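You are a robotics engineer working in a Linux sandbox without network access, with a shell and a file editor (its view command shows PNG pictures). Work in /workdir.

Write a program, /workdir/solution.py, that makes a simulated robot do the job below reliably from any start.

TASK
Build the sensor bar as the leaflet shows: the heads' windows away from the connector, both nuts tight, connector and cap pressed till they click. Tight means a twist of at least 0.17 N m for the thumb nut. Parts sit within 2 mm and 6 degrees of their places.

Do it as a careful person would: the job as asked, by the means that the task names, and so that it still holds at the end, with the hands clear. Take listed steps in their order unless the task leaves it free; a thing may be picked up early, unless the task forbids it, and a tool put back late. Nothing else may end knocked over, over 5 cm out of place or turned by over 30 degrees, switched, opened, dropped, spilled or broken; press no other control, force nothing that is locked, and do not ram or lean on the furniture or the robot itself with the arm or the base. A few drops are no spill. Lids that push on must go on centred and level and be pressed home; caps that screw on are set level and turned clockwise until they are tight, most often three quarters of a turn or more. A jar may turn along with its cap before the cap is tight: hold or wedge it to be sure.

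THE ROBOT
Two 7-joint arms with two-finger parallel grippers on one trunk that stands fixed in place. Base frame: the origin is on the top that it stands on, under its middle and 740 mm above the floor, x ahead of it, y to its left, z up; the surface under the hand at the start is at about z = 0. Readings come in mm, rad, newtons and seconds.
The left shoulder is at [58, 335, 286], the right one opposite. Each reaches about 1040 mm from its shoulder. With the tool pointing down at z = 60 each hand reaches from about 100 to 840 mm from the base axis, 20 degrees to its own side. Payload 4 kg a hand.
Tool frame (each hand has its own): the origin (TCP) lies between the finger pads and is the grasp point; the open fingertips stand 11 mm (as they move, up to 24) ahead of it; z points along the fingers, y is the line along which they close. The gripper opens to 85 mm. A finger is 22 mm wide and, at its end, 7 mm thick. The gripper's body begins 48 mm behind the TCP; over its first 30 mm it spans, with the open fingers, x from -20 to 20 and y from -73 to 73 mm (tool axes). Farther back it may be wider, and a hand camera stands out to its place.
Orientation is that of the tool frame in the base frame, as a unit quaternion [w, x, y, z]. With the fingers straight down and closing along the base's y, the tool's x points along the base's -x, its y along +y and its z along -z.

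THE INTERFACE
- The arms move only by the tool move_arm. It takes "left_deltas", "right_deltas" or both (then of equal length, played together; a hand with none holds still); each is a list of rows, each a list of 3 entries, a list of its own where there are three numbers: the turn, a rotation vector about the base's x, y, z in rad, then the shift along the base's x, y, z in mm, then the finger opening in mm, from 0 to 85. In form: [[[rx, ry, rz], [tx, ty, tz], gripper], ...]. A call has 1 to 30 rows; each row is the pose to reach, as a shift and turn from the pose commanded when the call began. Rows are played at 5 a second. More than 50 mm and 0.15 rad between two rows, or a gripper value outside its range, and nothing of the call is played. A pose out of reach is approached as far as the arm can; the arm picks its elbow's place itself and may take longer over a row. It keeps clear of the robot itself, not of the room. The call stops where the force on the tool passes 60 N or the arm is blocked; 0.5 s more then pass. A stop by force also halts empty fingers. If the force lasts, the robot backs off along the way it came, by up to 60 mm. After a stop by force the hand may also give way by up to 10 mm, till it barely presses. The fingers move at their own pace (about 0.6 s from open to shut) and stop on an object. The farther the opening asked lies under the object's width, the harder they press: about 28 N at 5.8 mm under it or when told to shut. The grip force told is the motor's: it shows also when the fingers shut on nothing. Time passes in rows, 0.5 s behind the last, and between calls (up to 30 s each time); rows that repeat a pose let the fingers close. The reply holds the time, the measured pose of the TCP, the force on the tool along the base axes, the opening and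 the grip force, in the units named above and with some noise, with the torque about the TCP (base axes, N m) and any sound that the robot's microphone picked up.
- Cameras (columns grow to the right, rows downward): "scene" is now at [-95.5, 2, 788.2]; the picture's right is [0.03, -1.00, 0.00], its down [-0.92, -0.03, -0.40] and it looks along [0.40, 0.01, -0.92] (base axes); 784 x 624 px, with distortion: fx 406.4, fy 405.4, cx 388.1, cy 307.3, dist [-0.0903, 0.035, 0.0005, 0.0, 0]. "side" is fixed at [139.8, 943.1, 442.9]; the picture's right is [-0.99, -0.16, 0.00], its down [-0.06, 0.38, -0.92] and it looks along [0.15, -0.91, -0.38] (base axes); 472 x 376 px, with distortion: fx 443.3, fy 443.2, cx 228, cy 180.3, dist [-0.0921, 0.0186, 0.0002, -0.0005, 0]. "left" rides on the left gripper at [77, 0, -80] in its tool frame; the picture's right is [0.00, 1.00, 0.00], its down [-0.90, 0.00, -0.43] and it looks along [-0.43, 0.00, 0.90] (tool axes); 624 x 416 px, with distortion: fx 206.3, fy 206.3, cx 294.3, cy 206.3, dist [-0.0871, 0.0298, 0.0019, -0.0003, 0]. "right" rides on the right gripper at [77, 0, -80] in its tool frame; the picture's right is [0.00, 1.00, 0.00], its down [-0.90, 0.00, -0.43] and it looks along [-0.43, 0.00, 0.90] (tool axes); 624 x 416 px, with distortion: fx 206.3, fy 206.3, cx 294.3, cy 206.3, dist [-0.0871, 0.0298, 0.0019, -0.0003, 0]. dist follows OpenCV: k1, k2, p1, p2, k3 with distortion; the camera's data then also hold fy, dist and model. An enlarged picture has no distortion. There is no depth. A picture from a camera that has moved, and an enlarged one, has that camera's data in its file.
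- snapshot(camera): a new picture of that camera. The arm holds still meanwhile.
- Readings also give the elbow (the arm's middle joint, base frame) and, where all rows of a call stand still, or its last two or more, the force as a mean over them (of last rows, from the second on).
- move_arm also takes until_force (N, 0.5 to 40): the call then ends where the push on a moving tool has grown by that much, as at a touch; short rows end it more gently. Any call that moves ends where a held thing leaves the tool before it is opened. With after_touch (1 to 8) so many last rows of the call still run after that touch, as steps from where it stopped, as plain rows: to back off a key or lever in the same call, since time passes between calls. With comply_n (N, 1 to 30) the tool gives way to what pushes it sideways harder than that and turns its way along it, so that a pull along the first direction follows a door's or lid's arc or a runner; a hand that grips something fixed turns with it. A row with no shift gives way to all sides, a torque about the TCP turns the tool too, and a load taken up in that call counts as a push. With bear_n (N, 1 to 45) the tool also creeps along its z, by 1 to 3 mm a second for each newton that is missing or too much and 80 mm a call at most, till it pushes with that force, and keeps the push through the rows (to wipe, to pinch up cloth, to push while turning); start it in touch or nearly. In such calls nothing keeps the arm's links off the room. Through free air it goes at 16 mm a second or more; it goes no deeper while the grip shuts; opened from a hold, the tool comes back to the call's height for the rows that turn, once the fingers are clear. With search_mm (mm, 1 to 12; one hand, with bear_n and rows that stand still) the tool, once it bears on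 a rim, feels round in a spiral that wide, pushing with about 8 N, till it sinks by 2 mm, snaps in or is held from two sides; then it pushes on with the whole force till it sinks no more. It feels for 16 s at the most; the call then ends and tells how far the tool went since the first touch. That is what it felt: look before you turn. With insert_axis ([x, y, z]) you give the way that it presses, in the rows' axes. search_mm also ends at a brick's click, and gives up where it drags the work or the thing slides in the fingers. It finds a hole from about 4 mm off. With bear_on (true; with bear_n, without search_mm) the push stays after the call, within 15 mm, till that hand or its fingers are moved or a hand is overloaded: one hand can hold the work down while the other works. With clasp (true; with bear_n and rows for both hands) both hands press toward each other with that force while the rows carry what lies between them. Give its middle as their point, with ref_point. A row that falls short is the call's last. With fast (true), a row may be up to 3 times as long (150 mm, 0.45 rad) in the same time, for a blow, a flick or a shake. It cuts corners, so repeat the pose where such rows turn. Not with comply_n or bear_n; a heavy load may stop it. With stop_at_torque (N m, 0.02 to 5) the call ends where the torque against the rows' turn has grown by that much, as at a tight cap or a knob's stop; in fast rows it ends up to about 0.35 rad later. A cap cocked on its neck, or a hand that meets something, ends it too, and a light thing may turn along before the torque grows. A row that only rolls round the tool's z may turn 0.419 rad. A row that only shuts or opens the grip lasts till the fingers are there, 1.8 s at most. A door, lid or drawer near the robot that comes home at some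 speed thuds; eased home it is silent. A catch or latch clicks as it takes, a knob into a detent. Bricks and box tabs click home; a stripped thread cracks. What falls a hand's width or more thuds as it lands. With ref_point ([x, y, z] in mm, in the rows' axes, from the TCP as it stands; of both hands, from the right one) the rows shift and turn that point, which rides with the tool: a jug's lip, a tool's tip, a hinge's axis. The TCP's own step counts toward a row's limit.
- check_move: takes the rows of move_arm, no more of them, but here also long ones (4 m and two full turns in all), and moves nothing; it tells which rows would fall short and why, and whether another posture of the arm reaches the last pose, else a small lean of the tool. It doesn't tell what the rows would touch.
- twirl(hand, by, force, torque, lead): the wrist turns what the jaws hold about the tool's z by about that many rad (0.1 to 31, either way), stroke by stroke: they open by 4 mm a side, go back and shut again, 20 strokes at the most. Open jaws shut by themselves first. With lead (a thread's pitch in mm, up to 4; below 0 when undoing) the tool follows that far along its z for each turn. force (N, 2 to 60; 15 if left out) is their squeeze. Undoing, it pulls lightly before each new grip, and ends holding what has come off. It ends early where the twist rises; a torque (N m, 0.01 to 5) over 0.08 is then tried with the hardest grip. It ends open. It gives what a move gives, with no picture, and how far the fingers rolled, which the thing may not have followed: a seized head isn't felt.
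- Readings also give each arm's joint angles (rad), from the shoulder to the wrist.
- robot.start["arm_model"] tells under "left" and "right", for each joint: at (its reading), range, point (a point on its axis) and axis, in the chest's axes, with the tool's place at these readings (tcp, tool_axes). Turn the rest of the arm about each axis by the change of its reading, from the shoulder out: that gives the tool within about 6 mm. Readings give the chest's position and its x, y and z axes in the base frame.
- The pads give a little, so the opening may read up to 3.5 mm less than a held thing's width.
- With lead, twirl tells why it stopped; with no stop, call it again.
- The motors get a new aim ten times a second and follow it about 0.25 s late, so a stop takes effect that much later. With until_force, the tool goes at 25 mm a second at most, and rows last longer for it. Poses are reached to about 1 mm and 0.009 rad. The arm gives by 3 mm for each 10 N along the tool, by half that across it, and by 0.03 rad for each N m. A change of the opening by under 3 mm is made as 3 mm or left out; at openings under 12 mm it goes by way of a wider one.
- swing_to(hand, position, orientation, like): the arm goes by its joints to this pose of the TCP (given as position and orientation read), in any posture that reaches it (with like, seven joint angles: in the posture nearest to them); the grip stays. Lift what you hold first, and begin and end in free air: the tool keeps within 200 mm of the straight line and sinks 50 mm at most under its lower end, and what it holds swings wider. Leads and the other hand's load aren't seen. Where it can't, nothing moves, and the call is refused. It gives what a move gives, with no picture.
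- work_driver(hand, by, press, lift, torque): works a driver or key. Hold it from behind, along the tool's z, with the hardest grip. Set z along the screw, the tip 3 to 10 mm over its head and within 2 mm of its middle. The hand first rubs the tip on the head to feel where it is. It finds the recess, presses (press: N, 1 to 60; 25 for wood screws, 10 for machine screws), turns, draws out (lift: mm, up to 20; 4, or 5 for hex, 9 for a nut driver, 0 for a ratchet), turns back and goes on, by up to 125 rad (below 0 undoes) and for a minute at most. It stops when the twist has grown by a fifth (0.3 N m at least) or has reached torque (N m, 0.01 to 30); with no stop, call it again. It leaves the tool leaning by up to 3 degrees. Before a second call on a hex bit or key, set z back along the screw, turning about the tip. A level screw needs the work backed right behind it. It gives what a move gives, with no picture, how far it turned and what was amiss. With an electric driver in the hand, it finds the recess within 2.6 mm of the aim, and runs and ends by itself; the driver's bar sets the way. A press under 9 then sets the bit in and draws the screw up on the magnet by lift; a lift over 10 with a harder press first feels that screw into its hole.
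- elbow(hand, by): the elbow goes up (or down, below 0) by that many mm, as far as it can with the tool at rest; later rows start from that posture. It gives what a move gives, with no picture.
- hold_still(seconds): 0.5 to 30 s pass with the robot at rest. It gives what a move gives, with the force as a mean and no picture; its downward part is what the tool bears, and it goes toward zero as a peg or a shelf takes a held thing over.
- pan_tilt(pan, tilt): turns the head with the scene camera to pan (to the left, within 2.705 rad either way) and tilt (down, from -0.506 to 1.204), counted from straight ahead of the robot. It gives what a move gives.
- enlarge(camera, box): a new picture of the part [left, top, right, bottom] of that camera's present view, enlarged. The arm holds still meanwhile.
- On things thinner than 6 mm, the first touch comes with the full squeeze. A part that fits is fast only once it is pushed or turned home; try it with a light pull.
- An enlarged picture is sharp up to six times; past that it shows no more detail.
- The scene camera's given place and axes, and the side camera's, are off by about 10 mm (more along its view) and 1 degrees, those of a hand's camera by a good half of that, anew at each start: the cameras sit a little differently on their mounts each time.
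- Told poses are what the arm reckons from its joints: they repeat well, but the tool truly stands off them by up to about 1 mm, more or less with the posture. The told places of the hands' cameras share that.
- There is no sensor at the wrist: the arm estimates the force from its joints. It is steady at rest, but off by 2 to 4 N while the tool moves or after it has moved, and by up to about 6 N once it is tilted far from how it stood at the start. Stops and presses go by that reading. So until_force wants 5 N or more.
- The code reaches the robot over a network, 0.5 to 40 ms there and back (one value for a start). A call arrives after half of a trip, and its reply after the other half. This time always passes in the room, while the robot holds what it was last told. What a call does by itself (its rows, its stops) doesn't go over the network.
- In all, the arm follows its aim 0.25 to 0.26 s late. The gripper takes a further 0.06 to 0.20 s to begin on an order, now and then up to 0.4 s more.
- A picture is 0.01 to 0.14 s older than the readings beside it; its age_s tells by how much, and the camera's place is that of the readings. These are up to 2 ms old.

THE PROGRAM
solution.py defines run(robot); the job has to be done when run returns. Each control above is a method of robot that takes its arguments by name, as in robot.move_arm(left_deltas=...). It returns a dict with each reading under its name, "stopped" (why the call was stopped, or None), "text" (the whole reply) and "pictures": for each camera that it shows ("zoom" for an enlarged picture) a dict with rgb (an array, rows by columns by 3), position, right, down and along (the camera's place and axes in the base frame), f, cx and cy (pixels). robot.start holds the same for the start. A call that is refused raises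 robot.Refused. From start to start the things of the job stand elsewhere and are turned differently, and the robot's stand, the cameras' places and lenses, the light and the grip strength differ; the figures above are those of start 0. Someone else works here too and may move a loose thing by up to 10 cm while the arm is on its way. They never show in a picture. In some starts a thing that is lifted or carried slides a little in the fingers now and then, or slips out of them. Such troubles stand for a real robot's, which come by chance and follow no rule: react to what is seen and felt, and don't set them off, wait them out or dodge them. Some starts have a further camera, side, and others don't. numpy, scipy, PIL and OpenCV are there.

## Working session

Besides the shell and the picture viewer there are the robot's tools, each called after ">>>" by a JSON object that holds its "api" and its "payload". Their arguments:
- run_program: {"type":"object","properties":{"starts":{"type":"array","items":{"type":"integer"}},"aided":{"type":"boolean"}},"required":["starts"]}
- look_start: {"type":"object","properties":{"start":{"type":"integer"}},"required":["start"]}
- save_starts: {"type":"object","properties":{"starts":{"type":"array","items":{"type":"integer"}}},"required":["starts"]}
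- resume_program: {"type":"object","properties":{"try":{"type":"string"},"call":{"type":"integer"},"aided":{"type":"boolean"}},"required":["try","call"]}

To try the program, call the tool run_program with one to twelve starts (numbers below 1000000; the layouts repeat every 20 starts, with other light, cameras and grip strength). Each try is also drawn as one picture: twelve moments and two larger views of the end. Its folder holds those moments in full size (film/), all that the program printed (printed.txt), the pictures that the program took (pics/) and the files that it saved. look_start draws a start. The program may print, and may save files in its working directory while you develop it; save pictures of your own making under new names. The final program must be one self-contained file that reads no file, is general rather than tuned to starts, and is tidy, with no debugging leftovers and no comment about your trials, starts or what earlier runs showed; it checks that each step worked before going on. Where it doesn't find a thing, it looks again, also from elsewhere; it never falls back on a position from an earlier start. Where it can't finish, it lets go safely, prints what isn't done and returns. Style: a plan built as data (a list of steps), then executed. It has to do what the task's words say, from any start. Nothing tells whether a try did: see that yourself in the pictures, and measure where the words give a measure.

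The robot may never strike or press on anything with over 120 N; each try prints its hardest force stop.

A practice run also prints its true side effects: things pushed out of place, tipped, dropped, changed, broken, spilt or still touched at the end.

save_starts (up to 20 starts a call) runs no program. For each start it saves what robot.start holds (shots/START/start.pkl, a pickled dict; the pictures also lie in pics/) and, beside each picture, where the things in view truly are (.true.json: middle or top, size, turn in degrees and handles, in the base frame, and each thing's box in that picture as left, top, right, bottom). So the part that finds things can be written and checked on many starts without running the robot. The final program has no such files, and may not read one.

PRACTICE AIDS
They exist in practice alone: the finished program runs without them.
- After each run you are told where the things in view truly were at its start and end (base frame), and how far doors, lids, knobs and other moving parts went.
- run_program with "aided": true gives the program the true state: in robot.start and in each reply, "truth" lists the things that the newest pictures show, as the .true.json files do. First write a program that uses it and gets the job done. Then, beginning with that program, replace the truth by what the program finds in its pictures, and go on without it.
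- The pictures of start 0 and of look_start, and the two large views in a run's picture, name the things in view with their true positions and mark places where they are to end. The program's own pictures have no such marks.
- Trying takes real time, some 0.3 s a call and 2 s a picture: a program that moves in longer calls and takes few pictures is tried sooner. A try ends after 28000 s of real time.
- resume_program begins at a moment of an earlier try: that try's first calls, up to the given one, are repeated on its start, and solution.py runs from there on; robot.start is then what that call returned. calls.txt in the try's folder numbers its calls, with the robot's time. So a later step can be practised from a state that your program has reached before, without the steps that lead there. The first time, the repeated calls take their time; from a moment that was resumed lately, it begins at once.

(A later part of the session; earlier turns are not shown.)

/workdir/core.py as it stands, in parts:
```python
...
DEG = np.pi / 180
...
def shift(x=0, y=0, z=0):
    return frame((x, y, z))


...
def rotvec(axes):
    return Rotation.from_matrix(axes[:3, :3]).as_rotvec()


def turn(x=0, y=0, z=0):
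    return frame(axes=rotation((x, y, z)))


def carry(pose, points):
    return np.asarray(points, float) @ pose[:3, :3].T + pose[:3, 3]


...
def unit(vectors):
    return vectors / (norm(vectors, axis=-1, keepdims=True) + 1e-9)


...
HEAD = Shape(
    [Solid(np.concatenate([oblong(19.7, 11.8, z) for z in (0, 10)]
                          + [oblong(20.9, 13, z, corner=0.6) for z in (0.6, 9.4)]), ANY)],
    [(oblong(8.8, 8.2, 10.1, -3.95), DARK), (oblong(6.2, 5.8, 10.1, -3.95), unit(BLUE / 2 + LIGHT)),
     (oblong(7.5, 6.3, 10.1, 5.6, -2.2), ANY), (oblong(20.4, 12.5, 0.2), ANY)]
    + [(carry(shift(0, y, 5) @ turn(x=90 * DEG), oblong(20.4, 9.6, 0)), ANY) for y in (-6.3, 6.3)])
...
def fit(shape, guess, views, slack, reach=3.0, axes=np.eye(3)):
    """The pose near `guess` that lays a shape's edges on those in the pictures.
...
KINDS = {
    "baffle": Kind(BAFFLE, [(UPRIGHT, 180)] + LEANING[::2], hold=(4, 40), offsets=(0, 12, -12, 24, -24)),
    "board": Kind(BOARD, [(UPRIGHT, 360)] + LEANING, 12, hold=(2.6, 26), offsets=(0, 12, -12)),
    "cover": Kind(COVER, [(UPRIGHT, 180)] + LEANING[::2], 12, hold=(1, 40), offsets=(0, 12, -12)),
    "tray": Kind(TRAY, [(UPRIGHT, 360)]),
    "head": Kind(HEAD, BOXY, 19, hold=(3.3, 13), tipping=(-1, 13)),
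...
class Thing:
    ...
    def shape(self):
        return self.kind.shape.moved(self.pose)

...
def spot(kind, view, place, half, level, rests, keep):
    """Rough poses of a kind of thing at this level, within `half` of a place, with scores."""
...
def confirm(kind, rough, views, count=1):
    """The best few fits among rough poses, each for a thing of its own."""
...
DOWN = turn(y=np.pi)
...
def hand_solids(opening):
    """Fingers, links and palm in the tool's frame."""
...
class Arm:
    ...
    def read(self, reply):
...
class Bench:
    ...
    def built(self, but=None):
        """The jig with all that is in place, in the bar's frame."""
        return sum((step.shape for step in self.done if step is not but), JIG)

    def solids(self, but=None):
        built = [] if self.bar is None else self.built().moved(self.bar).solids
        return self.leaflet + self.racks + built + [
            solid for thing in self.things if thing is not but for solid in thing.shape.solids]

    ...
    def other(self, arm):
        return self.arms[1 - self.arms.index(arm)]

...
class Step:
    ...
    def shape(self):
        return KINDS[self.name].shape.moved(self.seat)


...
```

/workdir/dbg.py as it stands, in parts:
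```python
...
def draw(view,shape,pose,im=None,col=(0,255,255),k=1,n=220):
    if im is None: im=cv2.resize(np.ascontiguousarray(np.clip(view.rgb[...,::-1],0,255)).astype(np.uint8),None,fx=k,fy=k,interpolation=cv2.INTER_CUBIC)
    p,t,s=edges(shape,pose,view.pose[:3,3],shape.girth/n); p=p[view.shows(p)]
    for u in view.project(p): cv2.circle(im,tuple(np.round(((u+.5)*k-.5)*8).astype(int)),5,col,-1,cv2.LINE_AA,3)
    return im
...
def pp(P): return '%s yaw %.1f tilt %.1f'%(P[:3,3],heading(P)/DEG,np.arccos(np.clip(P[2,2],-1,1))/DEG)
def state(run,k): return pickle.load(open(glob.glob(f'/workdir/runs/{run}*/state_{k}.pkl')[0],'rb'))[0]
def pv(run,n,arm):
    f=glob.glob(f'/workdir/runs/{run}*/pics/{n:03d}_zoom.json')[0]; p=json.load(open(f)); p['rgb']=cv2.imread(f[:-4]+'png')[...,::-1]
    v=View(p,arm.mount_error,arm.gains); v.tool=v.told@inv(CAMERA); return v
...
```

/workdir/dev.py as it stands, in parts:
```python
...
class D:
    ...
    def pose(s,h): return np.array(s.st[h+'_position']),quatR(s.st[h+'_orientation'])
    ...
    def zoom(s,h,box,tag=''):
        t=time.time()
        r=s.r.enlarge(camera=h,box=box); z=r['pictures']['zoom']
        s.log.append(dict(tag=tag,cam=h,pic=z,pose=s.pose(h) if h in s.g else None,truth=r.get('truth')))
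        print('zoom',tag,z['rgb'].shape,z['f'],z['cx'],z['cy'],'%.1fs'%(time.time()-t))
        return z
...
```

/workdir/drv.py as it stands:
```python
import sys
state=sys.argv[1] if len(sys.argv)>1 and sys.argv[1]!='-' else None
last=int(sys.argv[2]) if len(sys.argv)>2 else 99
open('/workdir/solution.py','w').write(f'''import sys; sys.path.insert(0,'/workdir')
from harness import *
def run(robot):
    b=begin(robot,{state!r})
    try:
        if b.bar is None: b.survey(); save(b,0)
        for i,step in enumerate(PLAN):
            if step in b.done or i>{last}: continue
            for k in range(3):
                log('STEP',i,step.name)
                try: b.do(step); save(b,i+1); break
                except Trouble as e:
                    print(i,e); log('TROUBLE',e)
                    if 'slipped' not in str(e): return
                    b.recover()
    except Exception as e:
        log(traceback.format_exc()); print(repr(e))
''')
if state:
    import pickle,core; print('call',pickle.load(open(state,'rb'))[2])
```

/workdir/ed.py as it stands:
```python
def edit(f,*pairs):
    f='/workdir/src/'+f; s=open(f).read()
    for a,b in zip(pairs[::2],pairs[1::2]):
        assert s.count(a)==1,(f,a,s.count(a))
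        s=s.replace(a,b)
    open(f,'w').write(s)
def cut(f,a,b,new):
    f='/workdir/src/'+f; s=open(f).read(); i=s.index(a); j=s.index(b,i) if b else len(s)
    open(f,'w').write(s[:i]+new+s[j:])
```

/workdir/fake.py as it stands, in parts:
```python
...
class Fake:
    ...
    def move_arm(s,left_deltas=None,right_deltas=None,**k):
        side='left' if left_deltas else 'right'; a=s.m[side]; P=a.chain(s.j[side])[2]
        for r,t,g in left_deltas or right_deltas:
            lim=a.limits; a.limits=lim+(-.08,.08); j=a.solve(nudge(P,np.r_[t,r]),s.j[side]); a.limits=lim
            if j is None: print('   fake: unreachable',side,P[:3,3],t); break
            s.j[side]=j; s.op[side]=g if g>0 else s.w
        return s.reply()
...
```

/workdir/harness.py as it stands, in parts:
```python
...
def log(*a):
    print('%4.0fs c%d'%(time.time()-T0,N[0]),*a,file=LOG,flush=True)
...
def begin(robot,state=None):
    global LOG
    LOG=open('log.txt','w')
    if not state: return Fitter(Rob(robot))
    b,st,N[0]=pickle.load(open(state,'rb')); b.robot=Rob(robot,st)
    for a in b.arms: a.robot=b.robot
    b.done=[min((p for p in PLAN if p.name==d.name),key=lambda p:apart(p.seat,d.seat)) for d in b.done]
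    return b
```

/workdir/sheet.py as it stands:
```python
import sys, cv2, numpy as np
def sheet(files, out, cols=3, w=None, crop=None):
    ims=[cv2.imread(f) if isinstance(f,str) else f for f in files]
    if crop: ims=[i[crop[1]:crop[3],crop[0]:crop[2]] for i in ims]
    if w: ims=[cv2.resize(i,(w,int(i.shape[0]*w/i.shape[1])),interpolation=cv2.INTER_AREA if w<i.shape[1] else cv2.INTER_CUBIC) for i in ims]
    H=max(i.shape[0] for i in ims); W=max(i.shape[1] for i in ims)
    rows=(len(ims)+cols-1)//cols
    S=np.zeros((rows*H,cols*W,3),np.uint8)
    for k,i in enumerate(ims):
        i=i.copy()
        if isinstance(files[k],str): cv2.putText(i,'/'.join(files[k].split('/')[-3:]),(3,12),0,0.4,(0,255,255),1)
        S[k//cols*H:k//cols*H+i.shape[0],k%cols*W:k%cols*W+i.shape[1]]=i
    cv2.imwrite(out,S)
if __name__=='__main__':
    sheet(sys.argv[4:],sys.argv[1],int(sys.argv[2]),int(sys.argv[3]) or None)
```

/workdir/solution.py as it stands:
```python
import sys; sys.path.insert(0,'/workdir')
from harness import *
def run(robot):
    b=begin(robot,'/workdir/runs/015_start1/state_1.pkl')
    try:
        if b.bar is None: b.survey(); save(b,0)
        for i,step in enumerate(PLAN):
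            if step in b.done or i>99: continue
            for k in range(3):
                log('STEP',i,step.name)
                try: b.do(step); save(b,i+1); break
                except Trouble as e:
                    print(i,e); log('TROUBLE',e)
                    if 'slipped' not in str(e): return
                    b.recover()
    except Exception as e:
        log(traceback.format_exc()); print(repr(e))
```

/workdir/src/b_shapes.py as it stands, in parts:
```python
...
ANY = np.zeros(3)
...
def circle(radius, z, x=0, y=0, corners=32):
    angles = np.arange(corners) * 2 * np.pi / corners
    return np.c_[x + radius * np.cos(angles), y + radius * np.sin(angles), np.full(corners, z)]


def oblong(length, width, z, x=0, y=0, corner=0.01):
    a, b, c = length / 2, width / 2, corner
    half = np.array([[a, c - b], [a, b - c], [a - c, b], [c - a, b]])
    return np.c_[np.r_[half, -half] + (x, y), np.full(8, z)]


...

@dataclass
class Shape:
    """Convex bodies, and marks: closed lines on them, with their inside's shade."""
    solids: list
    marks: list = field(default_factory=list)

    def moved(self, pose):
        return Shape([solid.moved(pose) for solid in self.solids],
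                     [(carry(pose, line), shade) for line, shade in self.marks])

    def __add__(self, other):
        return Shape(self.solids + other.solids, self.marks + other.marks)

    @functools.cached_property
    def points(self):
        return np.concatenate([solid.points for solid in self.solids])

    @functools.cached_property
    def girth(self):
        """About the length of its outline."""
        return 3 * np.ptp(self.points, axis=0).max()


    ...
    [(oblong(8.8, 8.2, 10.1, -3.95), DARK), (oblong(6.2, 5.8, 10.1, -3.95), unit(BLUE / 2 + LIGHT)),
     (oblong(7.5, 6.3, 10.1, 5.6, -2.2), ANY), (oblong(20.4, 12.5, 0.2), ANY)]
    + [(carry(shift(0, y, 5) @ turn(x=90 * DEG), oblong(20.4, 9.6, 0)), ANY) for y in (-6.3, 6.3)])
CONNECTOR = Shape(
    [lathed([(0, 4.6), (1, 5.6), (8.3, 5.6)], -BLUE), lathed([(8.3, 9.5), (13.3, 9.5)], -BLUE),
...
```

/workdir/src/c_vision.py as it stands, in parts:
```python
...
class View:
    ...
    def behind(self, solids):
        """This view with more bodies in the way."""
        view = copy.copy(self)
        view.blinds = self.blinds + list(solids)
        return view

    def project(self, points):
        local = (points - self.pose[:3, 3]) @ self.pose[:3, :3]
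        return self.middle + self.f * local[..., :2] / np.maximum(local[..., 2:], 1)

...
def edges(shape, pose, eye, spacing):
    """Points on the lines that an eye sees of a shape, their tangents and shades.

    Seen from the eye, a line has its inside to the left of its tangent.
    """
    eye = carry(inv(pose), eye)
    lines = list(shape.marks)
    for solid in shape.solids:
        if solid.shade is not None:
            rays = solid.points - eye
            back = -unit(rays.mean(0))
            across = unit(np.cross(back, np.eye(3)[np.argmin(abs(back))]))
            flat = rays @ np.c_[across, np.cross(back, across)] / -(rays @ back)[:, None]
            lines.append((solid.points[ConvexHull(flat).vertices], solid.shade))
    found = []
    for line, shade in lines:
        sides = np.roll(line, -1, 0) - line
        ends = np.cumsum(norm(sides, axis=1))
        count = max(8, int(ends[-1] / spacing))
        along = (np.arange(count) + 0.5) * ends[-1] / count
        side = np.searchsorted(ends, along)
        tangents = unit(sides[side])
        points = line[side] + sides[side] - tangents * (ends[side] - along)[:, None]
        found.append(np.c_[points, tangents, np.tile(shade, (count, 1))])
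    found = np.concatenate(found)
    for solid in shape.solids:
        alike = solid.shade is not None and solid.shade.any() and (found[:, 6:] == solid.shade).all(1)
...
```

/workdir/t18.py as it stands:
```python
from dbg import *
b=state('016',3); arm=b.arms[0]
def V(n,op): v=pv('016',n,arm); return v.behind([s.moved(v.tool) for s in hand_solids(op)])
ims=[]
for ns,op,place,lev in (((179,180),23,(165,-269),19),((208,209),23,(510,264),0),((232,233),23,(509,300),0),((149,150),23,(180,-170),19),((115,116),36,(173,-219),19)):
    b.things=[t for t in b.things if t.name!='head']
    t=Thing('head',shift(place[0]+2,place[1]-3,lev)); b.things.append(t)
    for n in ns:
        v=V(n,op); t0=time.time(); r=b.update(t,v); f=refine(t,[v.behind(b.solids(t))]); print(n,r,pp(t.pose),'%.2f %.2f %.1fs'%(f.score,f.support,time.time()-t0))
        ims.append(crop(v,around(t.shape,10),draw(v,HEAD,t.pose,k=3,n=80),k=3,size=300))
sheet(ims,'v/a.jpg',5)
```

View /workdir/v/a.jpg

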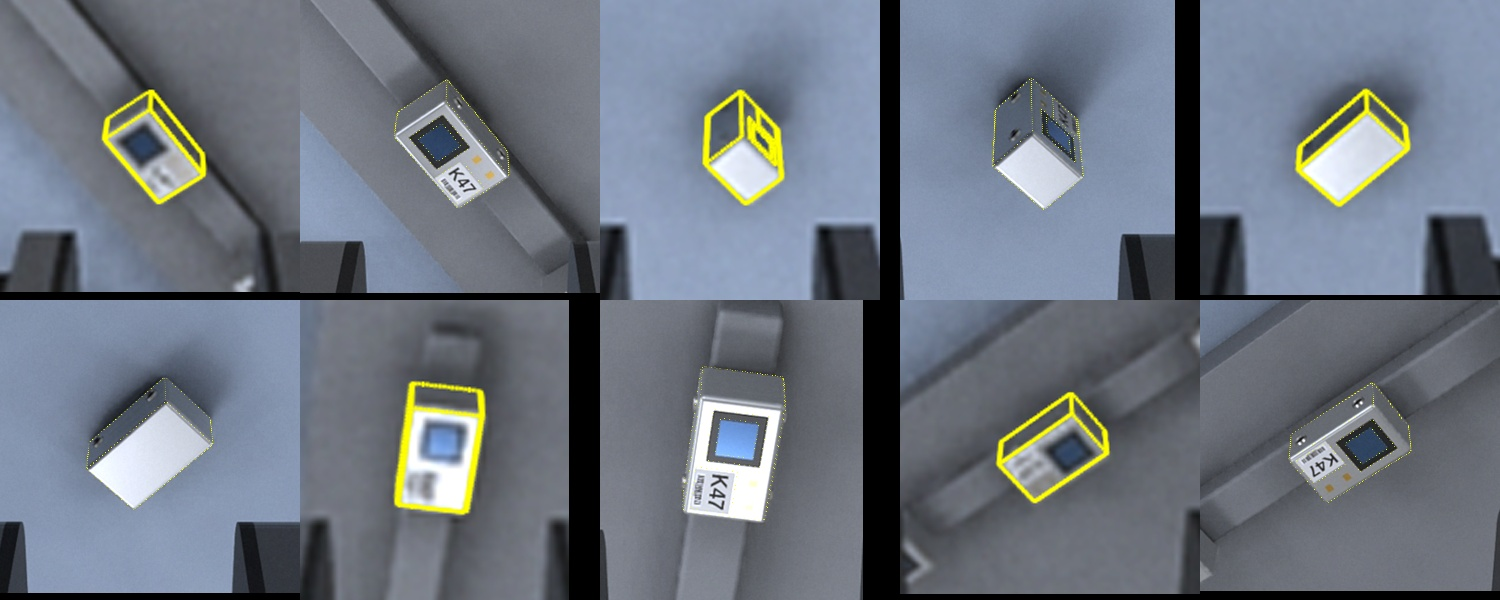

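```bash
cd /workdir && export OMP_NUM_THREADS=1 OPENBLAS_NUM_THREADS=1 && python3 - <<'E'
from ed import *
edit('b_shapes.py','''     (oblong(7.5, 6.3, 10.1, 5.6, -2.2), ANY), (oblong(20.4, 12.5, 0.2), ANY)]
    + [(carry(shift(0, y, 5) @ turn(x=90 * DEG), oblong(20.4, 9.6, 0)), ANY) for y in (-6.3, 6.3)])
''','''     (oblong(7.5, 6.3, 10.1, 5.6, -2.2), ANY)],
    box_creases(20.4, 12.5, 0.25, 9.75))
''','''    """Convex bodies, and marks: closed lines on them, with their inside's shade."""
    solids: list
    marks: list = field(default_factory=list)

    def moved(self, pose):
        return Shape([solid.moved(pose) for solid in self.solids],
                     [(carry(pose, line), shade) for line, shade in self.marks])

    def __add__(self, other):
        return Shape(self.solids + other.solids, self.marks + other.marks)
''','''    """Convex bodies with the lines that show on them."""
    solids: list
    marks: list = field(default_factory=list)       # closed lines, with their inside's shade
    creases: list = field(default_factory=list)     # two ends, and the normals of the two faces

    def moved(self, pose):
        return Shape([solid.moved(pose) for solid in self.solids],
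                     [(carry(pose, line), shade) for line, shade in self.marks],
                     [(carry(pose, ends), normals @ pose[:3, :3].T) for ends, normals in self.creases])

    def __add__(self, other):
        return Shape(self.solids + other.solids, self.marks + other.marks, self.creases + other.creases)
''','''@dataclass
class Shape:''','''def box_creases(length, width, low, high):
    corners = np.array(list(itertools.product((-1, 1), repeat=3)))
    half, middle = np.array([length, width, high - low]) / 2, (0, 0, (low + high) / 2)
    return [(np.array([a, b]) * half + middle, np.diag(a)[a == b])
            for a, b in itertools.combinations(corners, 2) if (a == b).sum() == 2]


@dataclass
class Shape:''')
edit('c_vision.py','''    lines = list(shape.marks)
''','''    lines = shape.marks + [(ends, ANY) for ends, normals in shape.creases
                           if (normals @ unit(eye - ends[0]) > 0.1).all()]
''','''        sides = np.roll(line, -1, 0) - line
''','''        sides = np.diff(line if len(line) == 2 else np.r_[line, line[:1]], axis=0)
''','count = max(8, int(','count = max(2 * min(len(sides), 4), int(')
E
./build.sh; sed -i "s/    b.done=\[min/    pass\n    b.done=[min/" harness.py; python3 - <<'E'
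s=open('/workdir/dbg.py').read()
s+='''Shape.creases=[]
'''
open('/workdir/dbg.py','w').write(s)
E
cat >> t18.py <<'E'
for n,op,place,lev in ((180,23,(166,-269),19),(209,23,(510,274),0),(233,23,(509,300),0),(150,23,(181,-170),19),(179,23,(166,-269),19),(232,23,(509,300),0)):
    b.things=[t for t in b.things if t.name!='head']; v=V(n,op).behind(b.solids()); k=KINDS['head']; o=[]
    for rest in k.rests:
        r=spot(k,v,place,(9,9),lev,[rest],1); f=confirm(k,r,[v]); o.append('%.2f/%.2f'%(r[0][0] if r else 0,f[0].support if f else 0))
    print(n,*o)
E
python3 t18.py
```

```text
179 True [ 166.46 -268.83   19.  ] yaw -100.1 tilt 0.0 0.73 1.37 1.4s
180 True [ 166.55 -269.64   19.  ] yaw -98.3 tilt 0.0 0.87 1.72 1.4s
208 True [510.64 273.89  10.45] yaw -94.5 tilt 90.0 0.67 1.18 1.3s
209 True [509.77 273.66  10.45] yaw -90.3 tilt 90.0 0.78 1.45 1.6s
232 True [509.28 301.52  10.  ] yaw 89.4 tilt 180.0 0.62 0.84 1.7s
233 True [508.89 301.37  10.  ] yaw -90.6 tilt 180.0 0.89 1.29 1.9s
149 True [ 181.2  -170.39   19.  ] yaw -97.6 tilt 0.0 0.77 1.43 1.5s
150 True [ 181.7  -170.33   19.  ] yaw -97.8 tilt 0.0 0.82 1.55 1.5s
115 True [ 174.03 -219.87   19.  ] yaw -100.1 tilt 0.0 0.60 1.15 1.5s
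116 True [ 174.85 -219.94   19.  ] yaw -99.3 tilt 0.0 0.90 1.98 1.5s
180 1.53/1.64 1.15/0.86 0.71/0.70 0.74/0.59 0.62/0.49 0.58/0.51
209 0.34/0.00 0.49/0.39 0.53/0.63 0.56/0.67 1.18/1.36 1.06/1.01
233 0.72/0.78 1.19/1.07 0.84/0.69 0.87/0.58 0.50/0.38 0.54/0.56
150 1.85/1.72 1.18/0.77 0.74/0.56 0.77/0.67 1.19/0.78 1.08/0.74
179 1.01/1.28 0.99/0.95 0.63/0.69 0.68/0.72 0.54/0.67 0.59/0.72
232 0.49/0.69 0.89/0.86 0.63/0.58 0.59/0.54 0.49/0.57 0.53/0.63
```

```bash
cd /workdir && python3 drv.py /workdir/runs/016_start1/state_3.pkl; cat > lg.sh <<'E'
#!/bin/bash
# lg.sh RUN [all]
f=$(ls -d /workdir/runs/$1*/log.txt | head -1)
if [ -z "$2" ]; then grep -v "^ *[0-9]*s c[0-9]*       " $f; else cat $f; fi | sed -E 's/^ *[0-9]+s //; s/  +/ /g; s/the force on the tool changed by as much as was asked; the commanded pose now lies on the row.s line, as far along as the tool got/TOUCH/g' | cut -c1-${W:-200}
E
chmod +x lg.sh
```

```text
call 148
```

>>> {"api": "resume_program", "payload": {"try": "016_start1", "call": 148}}

```text
start 1: the program ran to its end; ended at 414 s after 65 calls; force stops 0; side effects: sb head2 is still touched; picture: runs/017_start1/film.png
truly, at the start (base frame, mm): circuit board middle [317.0, 358.0, 17.0], turned -110.0 degrees; light baffle middle [507.0, 415.0, 12.0], turned -166.0 degrees; cover plate middle [243.0, 389.0, 16.0], turned -110.0 degrees; sensor head middle [180.0, -170.0, 24.0], turned -98.0 degrees; red lens middle [397.0, -53.0, 8.0], turned -117.0 degrees; sensor head middle [173.0, -219.0, 24.0], turned -98.0 degrees; green lens middle [169.0, -77.0, 8.0], turned 89.0 degrees; sensor head middle [165.0, -269.0, 24.0], turned -98.0 degrees; yellow lens middle [469.0, -350.0, 8.0], turned -18.0 degrees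; sensor head middle [158.0, -318.0, 24.0], turned -98.0 degrees; purple lens middle [328.0, -436.0, 8.0], turned -130.0 degrees; thumb nut middle [213.0, 92.0, 7.0], turned -139.0 degrees; thumb nut middle [435.0, 57.0, 7.0], turned 10.0 degrees; round connector middle [415.0, -1.0, 10.0], turned -125.0 degrees; connector cap middle [447.0, -240.0, 7.0], turned -8.0 degrees; leaflet middle [598.0, -63.0, 133.0], turned -98.0 degrees
truly, at the end (base frame, mm): circuit board middle [315.0, 49.0, 24.0], turned -90.0 degrees; light baffle middle [507.0, 415.0, 12.0], turned -166.0 degrees; cover plate middle [243.0, 389.0, 16.0], turned -110.0 degrees; sensor head middle [315.0, 78.0, 31.0], turned -89.0 degrees; red lens middle [397.0, -53.0, 8.0], turned -117.0 degrees; sensor head middle [315.0, 114.0, 31.0], turned -90.0 degrees; green lens middle [169.0, -77.0, 8.0], turned 89.0 degrees; sensor head middle [315.0, 42.0, 48.0], turned -88.0 degrees; yellow lens middle [469.0, -350.0, 8.0], turned -18.0 degrees; sensor head middle [158.0, -318.0, 24.0], turned -98.0 degrees; purple lens middle [328.0, -436.0, 8.0], turned -130.0 degrees; thumb nut middle [213.0, 92.0, 7.0], turned -139.0 degrees; thumb nut middle [435.0, 57.0, 7.0], turned 10.0 degrees; round connector middle [415.0, -1.0, 10.0], turned -125.0 degrees; connector cap middle [447.0, -240.0, 7.0], turned -8.0 degrees; bar base middle [315.0, 50.0, 34.0], turned -90.0 degrees
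3 the head doesn't go in
```

```bash
cd /workdir && ./lg.sh 017 all | tail -62 | head -48; R=runs/017_start1; ls $R | grep fit | tr '\n' ' '
```

```text
c165 move_arm left {'until_force': 8} [ 125.9 -105.8 38.5] F [0.5 2.2 1.3] op 12.8 t 359.8 
c166 move_arm left {'until_force': 5} [ 125.8 -106.1 30.1] F [0.6 2.4 5.1] op 12.8 t 361.7 
c167 move_arm left [ 126. -106. 30.1] F [0.9 1.3 0.6] op 23.2 t 363.3 
c168 move_arm left [129.8 -97.9 56.6] F [1.2 0.8 1.3] op 22.9 t 364.6 
c169 move_arm left [130. -97.7 116.7] F [ 0.1 1.6 -0.3] op 22.9 t 365.8 
c170 swing_to left [139.6 -95.8 106.6] F [-0.4 1.2 0.4] op 22.9 t 368.1 
c171 update tray True [ 230.06 -253.26 0. ] yaw -98.0 tilt 0.0
c171 update green lens True [169.08 -77.25 0. ] yaw 1.4 tilt 0.0
c171 update head True [ 119.23 -116.31 0. ] yaw -122.6 tilt 0.0
c172 update head True [ 119.69 -117.11 0. ] yaw -119.7 tilt 0.0
c172 fit 6 refine score 0.81 sup 1.62 [0.05 0.04 0.26] [-0.03 -0.04 -0.17]
c172 fit 7 refine score 0.84 sup 1.68 [0.14 0.13 0.36] [-0.18 -0.05 -0.15]
c173 move_arm left [139.4 -95.7 106.6] F [-0.4 1.2 0.5] op 22.9 t 374.5 
c174 swing_to left [ 119.6 -116.8 133.1] F [-1.1 2.2 1.3] op 22.9 t 376.1 
c176 move_arm left {'until_force': 12} [ 119.9 -116.8 62.6] F [0.7 1.8 1.7] op 22.9 t 379.7 
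c177 fit 8 refine score 0.84 sup 1.67 [0.21 0.08 0.13] [ 0.09 -0. -1.47]
c177 fit 9 refine score 0.84 sup 1.67 [-0.08 0.6 0.58] [ 1.86 1.02 -0.91]
c178 move_arm left {'until_force': 8} [ 119.6 -116.8 49.5] F [1.6 2.3 0.6] op 22.9 t 381.3 
c179 move_arm left {'until_force': 8} [ 119.5 -117.1 27.6] F [1.6 1.2 1.5] op 22.9 t 383.2 
c180 move_arm left [ 119.5 -117.1 27.7] F [1.7 1.2 1.7] op 13.3 t 384.6 
c181 move_arm left [ 119.9 -117.1 42.8] F [-0.3 1.8 1.9] op 13.3 t 385.7 
c181 take head left [ 119.69 -117.11 27.76] yaw 60.3 tilt 180.0 w 13.0 op 23.0 cost -7.4
c182 move_arm left [ 119.7 -117. 58.7] F [-2.4 1.7 1.3] op 13.3 t 387.0 
c183 swing_to left [199.1 -76. 58.3] F [-0.1 0.9 0.7] op 13.3 t 388.2 
c184 swing_to left [265.6 -21.8 84. ] F [-0.6 2.1 0.1] op 13.3 t 389.4 
c185 swing_to left [316. 42.6 83.5] F [-1.6 1.8 1.9] op 13.3 t 390.7 
c186 fit 10 measure_load score 0.95 sup 1.43 [0.01 0.23 1.01] [-0.12 -0.19 -0.51]
c186 measure_load [ -0.59 0.01 -26.23] yaw -0.7 tilt 0.2
c187 move_arm left {'until_force': 8} [315.8 42.4 67.3] F [-2. 2.3 2.2] op 13.3 t 392.2 
c189 fit 11 measure_load score 0.82 sup 1.55 [-0.23 0.22 0.23] [-0.3 0.46 -0.74]
c189 measure_load [ -0.82 -0.22 -26. ] yaw -1.5 tilt 0.6
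c189 fit 12 measure_bar score 0.71 sup 1.03 [ 0.24 -0.02 -0.23] [-0.29 0.04 0.06]
c190 move_arm left [315.8 42.3 67.3] F [-2.1 2.2 1.3] op 13.3 t 393.8 
c191 move_arm left {'until_force': 8} [316.2 41.9 58.9] F [0.9 1.6 1.3] op 13.3 t 395.2 
c192 move_arm left {'until_force': 8} [316.2 42.2 55.5] F [1. 3.2 1.6] op 13.3 t 396.6 stopped in row 5 (left hand): TOUCH stopped in row 5 (left hand): TOUCH
c193 move_arm left [316.2 41.9 70.4] F [0.7 1.9 0.9] op 12.8 t 397.7 
c194 move_arm left [316.2 41.8 72.3] F [1.5 1.8 0.3] op 12.8 t 398.8 
c195 swing_to left [316.1 41.8 72.3] F [1.5 1.8 0.3] op 12.8 t 399.6 
c196 fit 13 measure_load score 0.99 sup 1.42 [ 0.05 -0.11 -0.15] [ 0.67 0.13 -0.03]
c196 measure_load [ -0.71 -0.17 -26.15] yaw -1.5 tilt 0.6
c197 move_arm left {'until_force': 8} [316.3 43.2 67.6] F [1.3 3.2 1.8] op 12.8 t 400.7 
c199 fit 14 measure_load score 0.82 sup 1.50 [-0.15 0.08 0.12] [-0.59 0.48 -0.06]
c199 measure_load [ -0.8 -0.31 -26.03] yaw -1.6 tilt 1.1
c199 fit 15 measure_bar score 0.68 sup 0.99 [-0.05 -0.21 -0.11] [-0.06 0.03 -0. ]
c200 move_arm left [315.9 42.1 67.6] F [1.1 2.7 1.5] op 12.8 t 402.3 
c201 move_arm left {'until_force': 8} [316. 42.7 59.2] F [0.9 2.1 0.2] op 12.8 t 403.6 
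c202 move_arm left {'until_force': 8} [315.6 42.5 55. ] F [ 0.7 2.6 -0.1] op 12.8 t 405.2 stopped in row 5 (left hand): TOUCH stopped in row 5 (left hand): TOUCH
c203 move_arm left [315.6 42.6 70.1] F [-0.2 2.2 0.4] op 12.8 t 406.4 
fit_001_refine.jpg fit_002_refine.jpg fit_003_refine.jpg fit_004_refine.jpg fit_005_measure_load.jpg fit_006_refine.jpg fit_007_refine.jpg fit_008_refine.jpg fit_009_refine.jpg fit_010_measure_load.jpg fit_011_measure_load.jpg fit_012_measure_bar.jpg fit_013_measure_load.jpg fit_014_measure_load.jpg fit_015_measure_bar.jpg fit_016_measure_load.jpg fit_017_measure_load.jpg fit_018_measure_bar.jpg 
```

```bash
cd /workdir && R=runs/017_start1; python3 sheet.py v/a.jpg 1 1248 $R/fit_011_measure_load.jpg $R/fit_012_measure_bar.jpg $R/fit_018_measure_bar.jpg; ./lg.sh 017 all | tail -14
```

```text
c204 move_arm left [315.6 42.4 72.9] F [ 0. 2.8 -0.4] op 12.8 t 407.4 
c205 swing_to left [315.5 42.5 72.8] F [ 0. 2.8 -0.4] op 12.8 t 408.1 
c206 fit 16 measure_load score 0.99 sup 1.42 [ 0.05 -0.07 -0.13] [ 0.7 0.02 -0.05]
c206 measure_load [ -0.72 -0.27 -26.16] yaw -1.6 tilt 1.1
c207 move_arm left {'until_force': 8} [316. 42.6 66.8] F [0.2 1.8 2.1] op 12.8 t 409.2 
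c209 fit 17 measure_load score 0.83 sup 1.51 [-0.13 0.13 0.19] [-0.62 0.33 -0.02]
c209 measure_load [ -0.86 -0.39 -25.96] yaw -1.6 tilt 1.4
c209 fit 18 measure_bar score 0.71 sup 1.04 [-0.28 0.23 0.17] [0.01 0.05 0.03]
c210 move_arm left [316.3 42.2 66.9] F [0.6 1.1 1.4] op 12.8 t 410.6 
c211 move_arm left {'until_force': 8} [315.9 42.1 58.8] F [ 0.5 0.9 -0.2] op 12.8 t 411.7 
c212 move_arm left {'until_force': 8} [315.8 42.1 55.6] F [0.2 0.6 1.5] op 12.8 t 413.2 stopped in row 5 (left hand): TOUCH stopped in row 5 (left hand): TOUCH
c213 move_arm left [315.8 41.9 70.2] F [-0.5 1.4 0.2] op 12.8 t 414.3 
c213 !! put_in the head doesn't go in
c213 TROUBLE the head doesn't go in
```

View /workdir/v/a.jpg

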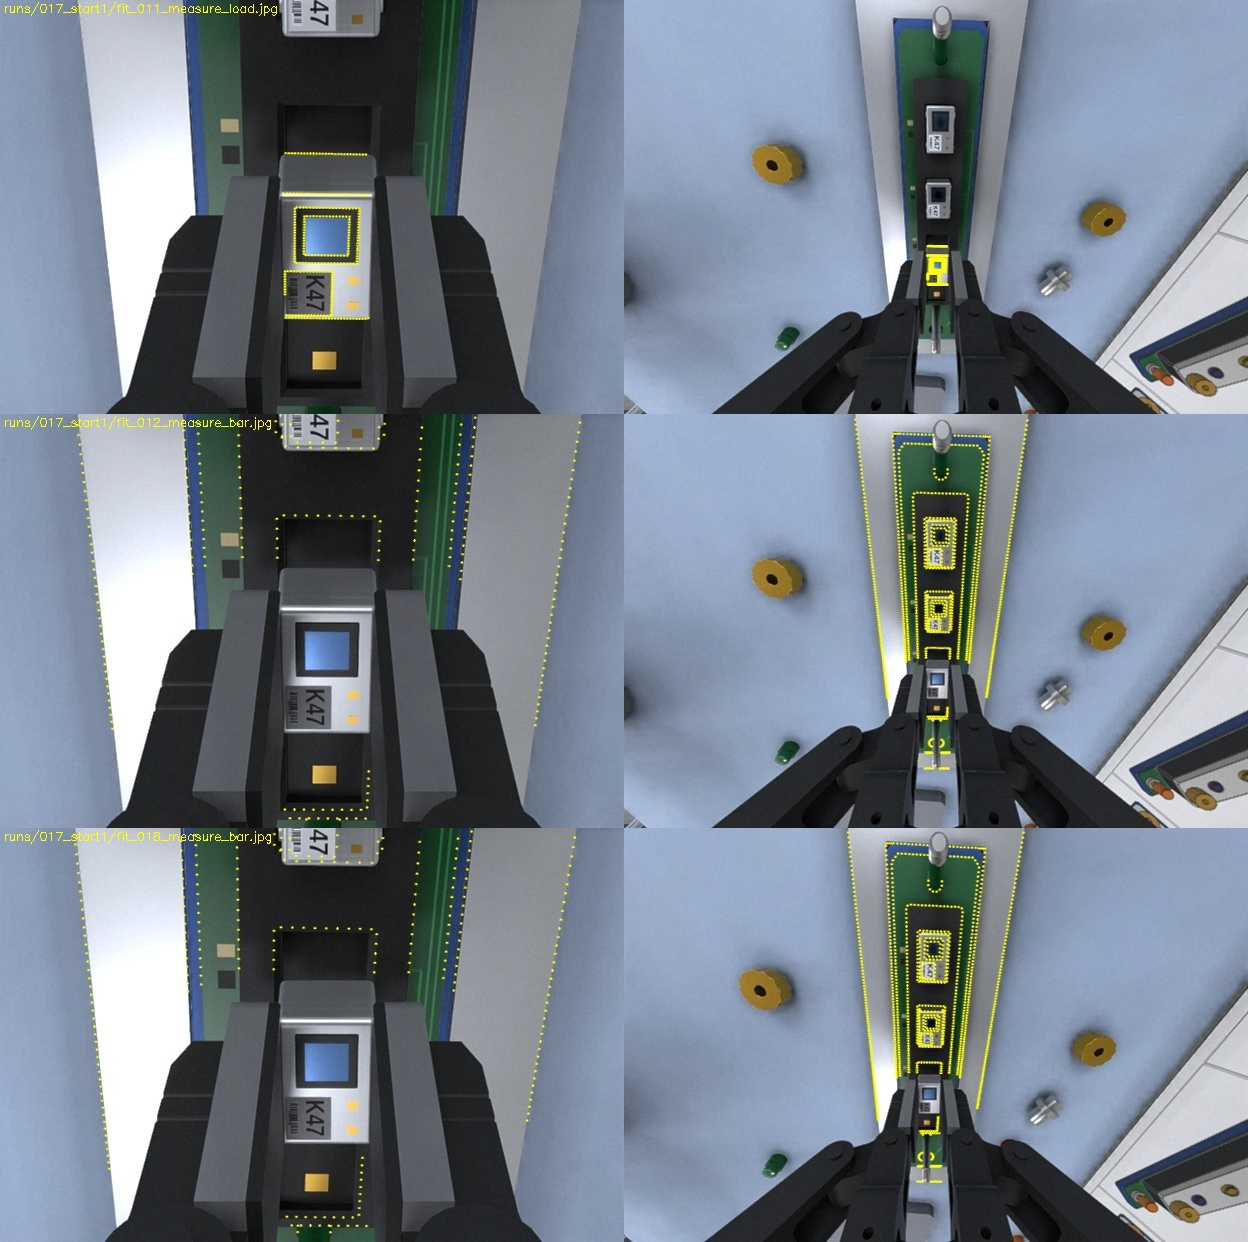

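```bash
cd /workdir && cat > solution.py <<'E'
import sys; sys.path.insert(0,'/workdir')
import numpy as np
def run(robot):
    still=[[[0,0,0],[0,0,0],0]]*2
    def show(r): print(r['left_position'],r['left_force'],r['left_opening'],r['clock'],r['stopped'],'||',[l for l in r['text'].split('\n') if not l.startswith(('left','right','chest','head','clock'))])
    show(robot.move_arm(left_deltas=still,bear_n=10,search_mm=2))
    robot.enlarge(camera='left',box=[230,150,360,300])
    show(robot.move_arm(left_deltas=still,bear_n=10,search_mm=2))
    robot.enlarge(camera='left',box=[230,150,360,300])
    show(robot.move_arm(left_deltas=still*3,bear_n=5,comply_n=2))
    robot.enlarge(camera='left',box=[230,150,360,300])
E
```

```text
(no output)
```

>>> {"api": "resume_program", "payload": {"try": "017_start1", "call": 192}}

```text
start 1: the program ran to its end; ended at 432 s after 6 calls; force stops 0; side effects: sb board is still touched; sb head2 is still touched; picture: runs/018_start1/film.png
truly, at the start (base frame, mm): circuit board middle [317.0, 358.0, 17.0], turned -110.0 degrees; light baffle middle [507.0, 415.0, 12.0], turned -166.0 degrees; cover plate middle [243.0, 389.0, 16.0], turned -110.0 degrees; sensor head middle [180.0, -170.0, 24.0], turned -98.0 degrees; red lens middle [397.0, -53.0, 8.0], turned -117.0 degrees; sensor head middle [173.0, -219.0, 24.0], turned -98.0 degrees; green lens middle [169.0, -77.0, 8.0], turned 89.0 degrees; sensor head middle [165.0, -269.0, 24.0], turned -98.0 degrees; yellow lens middle [469.0, -350.0, 8.0], turned -18.0 degrees; sensor head middle [158.0, -318.0, 24.0], turned -98.0 degrees; purple lens middle [328.0, -436.0, 8.0], turned -130.0 degrees; thumb nut middle [213.0, 92.0, 7.0], turned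 -139.0 degrees; thumb nut middle [435.0, 57.0, 7.0], turned 10.0 degrees; round connector middle [415.0, -1.0, 10.0], turned -125.0 degrees; connector cap middle [447.0, -240.0, 7.0], turned -8.0 degrees; leaflet middle [598.0, -63.0, 133.0], turned -98.0 degrees
truly, at the end (base frame, mm): circuit board middle [315.0, 50.0, 24.0], turned -90.0 degrees; light baffle middle [507.0, 415.0, 12.0], turned -166.0 degrees; cover plate middle [243.0, 389.0, 16.0], turned -110.0 degrees; sensor head middle [315.0, 78.0, 31.0], turned -89.0 degrees; red lens middle [397.0, -53.0, 8.0], turned -117.0 degrees; sensor head middle [315.0, 114.0, 31.0], turned -89.0 degrees; green lens middle [169.0, -77.0, 8.0], turned 89.0 degrees; sensor head middle [315.0, 43.0, 31.0], turned -87.0 degrees; yellow lens middle [469.0, -350.0, 8.0], turned -18.0 degrees; sensor head middle [158.0, -318.0, 24.0], turned -98.0 degrees; purple lens middle [328.0, -436.0, 8.0], turned -130.0 degrees; thumb nut middle [213.0, 92.0, 7.0], turned -139.0 degrees; thumb nut middle [435.0, 57.0, 7.0], turned 10.0 degrees; round connector middle [415.0, -1.0, 10.0], turned -125.0 degrees; connector cap middle [447.0, -240.0, 7.0], turned -8.0 degrees; bar base middle [315.0, 50.0, 34.0], turned -90.0 degrees
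[316.3, 42.4, 53.3] [-1.5, 5.8, 9.7] 12.8 413.5 None || ['the left tool went since the first touch: [0.3, 0.3, -2.2]']
[316.7, 42.3, 53.4] [-3.8, 5.5, 9.3] 13.3 430.3 None || ['the left tool went since the first touch: [0.4, -0.1, 0.1]']
[316.2, 42.6, 53.4] [-1.6, 2.0, 4.3] 13.3 432.1 None || []
```

```bash
cd /workdir && export OMP_NUM_THREADS=1 OPENBLAS_NUM_THREADS=1 && ls runs/017_start1/pics runs/018_start1/pics | grep png | tr '\n' ' '; cat > t19.py <<'E'
from dbg import *
b=state('016',3); arm=b.arms[0]
print(arm.mount_error[:3,3],rotvec(arm.mount_error)/DEG, pp(arm.bar), rotvec(arm.bar)/DEG)
fs=sorted(glob.glob('runs/018*/pics/*zoom.png')); n=int(fs[-1].split('/')[-1][:3])
v=pv('018',n,arm); v=v.behind([s.moved(v.tool) for s in hand_solids(13.3)])
load=DOWN@shift(0,0,-27.3)
f=fit(HEAD,v.tool@load,[v],(1.5,.7,1.5,0,.04,0),2,v.tool[:3,:3]); print(f.score,f.support,pp(DOWN@inv(v.tool)@f.pose))
g=fit(HEAD,v.tool@load,[v],(1.5,.7,1.5,0.05,.04,0.05),2,v.tool[:3,:3]); print(g.score,g.support,pp(DOWN@inv(v.tool)@g.pose),rotvec(DOWN@inv(v.tool)@g.pose)/DEG)
bar=fit(b.built(),arm.bar,[v.behind(HEAD.moved(f.pose).solids)],(1.5,1.5,1,.003,.003,.005),2.5); print(bar.score,pp(bar.pose)); print('head in bar',pp(inv(bar.pose)@f.pose),pp(inv(bar.pose)@g.pose))
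im=draw(v,HEAD,f.pose,k=3,n=150); im=draw(v,b.built(),bar.pose,im=im,k=3,n=1500,col=(0,0,255))
for s in hand_solids(13.3)[1::2]:
    for u in v.project(carry(v.tool,s.points)): cv2.circle(im,tuple(np.round((u+.5)*3-.5).astype(int)),4,(0,255,0),-1)
cv2.imwrite('v/a.jpg',im[:,300:1500])
E
python3 t19.py
```

```text
179_zoom.png 181_zoom.png 182_zoom.png 186_zoom.png 188_zoom.png 197_zoom.png 204_zoom.png 205_zoom.png 208_zoom.png 211_zoom.png 220_zoom.png 222_zoom.png 223_zoom.png 230_zoom.png 233_zoom.png 234_zoom.png 241_zoom.png 243_zoom.png 244_zoom.png 231_zoom.png 233_zoom.png 235_zoom.png [ 0.94 -1.03  4.36] [ 0.25  0.23 -0.02] [315.98  65.06   0.13] yaw -89.8 tilt 0.3 [  0.28   0.01 -89.85]
0.8059182810439708 1.1989033729254288 [  0.16   0.05 -27.28] yaw 0.0 tilt 1.3
0.8823030885790292 1.2903050306960724 [  0.59  -0.39 -27.74] yaw -2.5 tilt 2.1 [-1.39 -1.58 -2.51]
0.8147139458264195 [316.34  65.31  -0.04] yaw -89.8 tilt 0.3
head in bar [22.86  0.4  25.88] yaw 3.7 tilt 1.6 [23.32 -0.01 25.42] yaw 1.2 tilt 2.2
```

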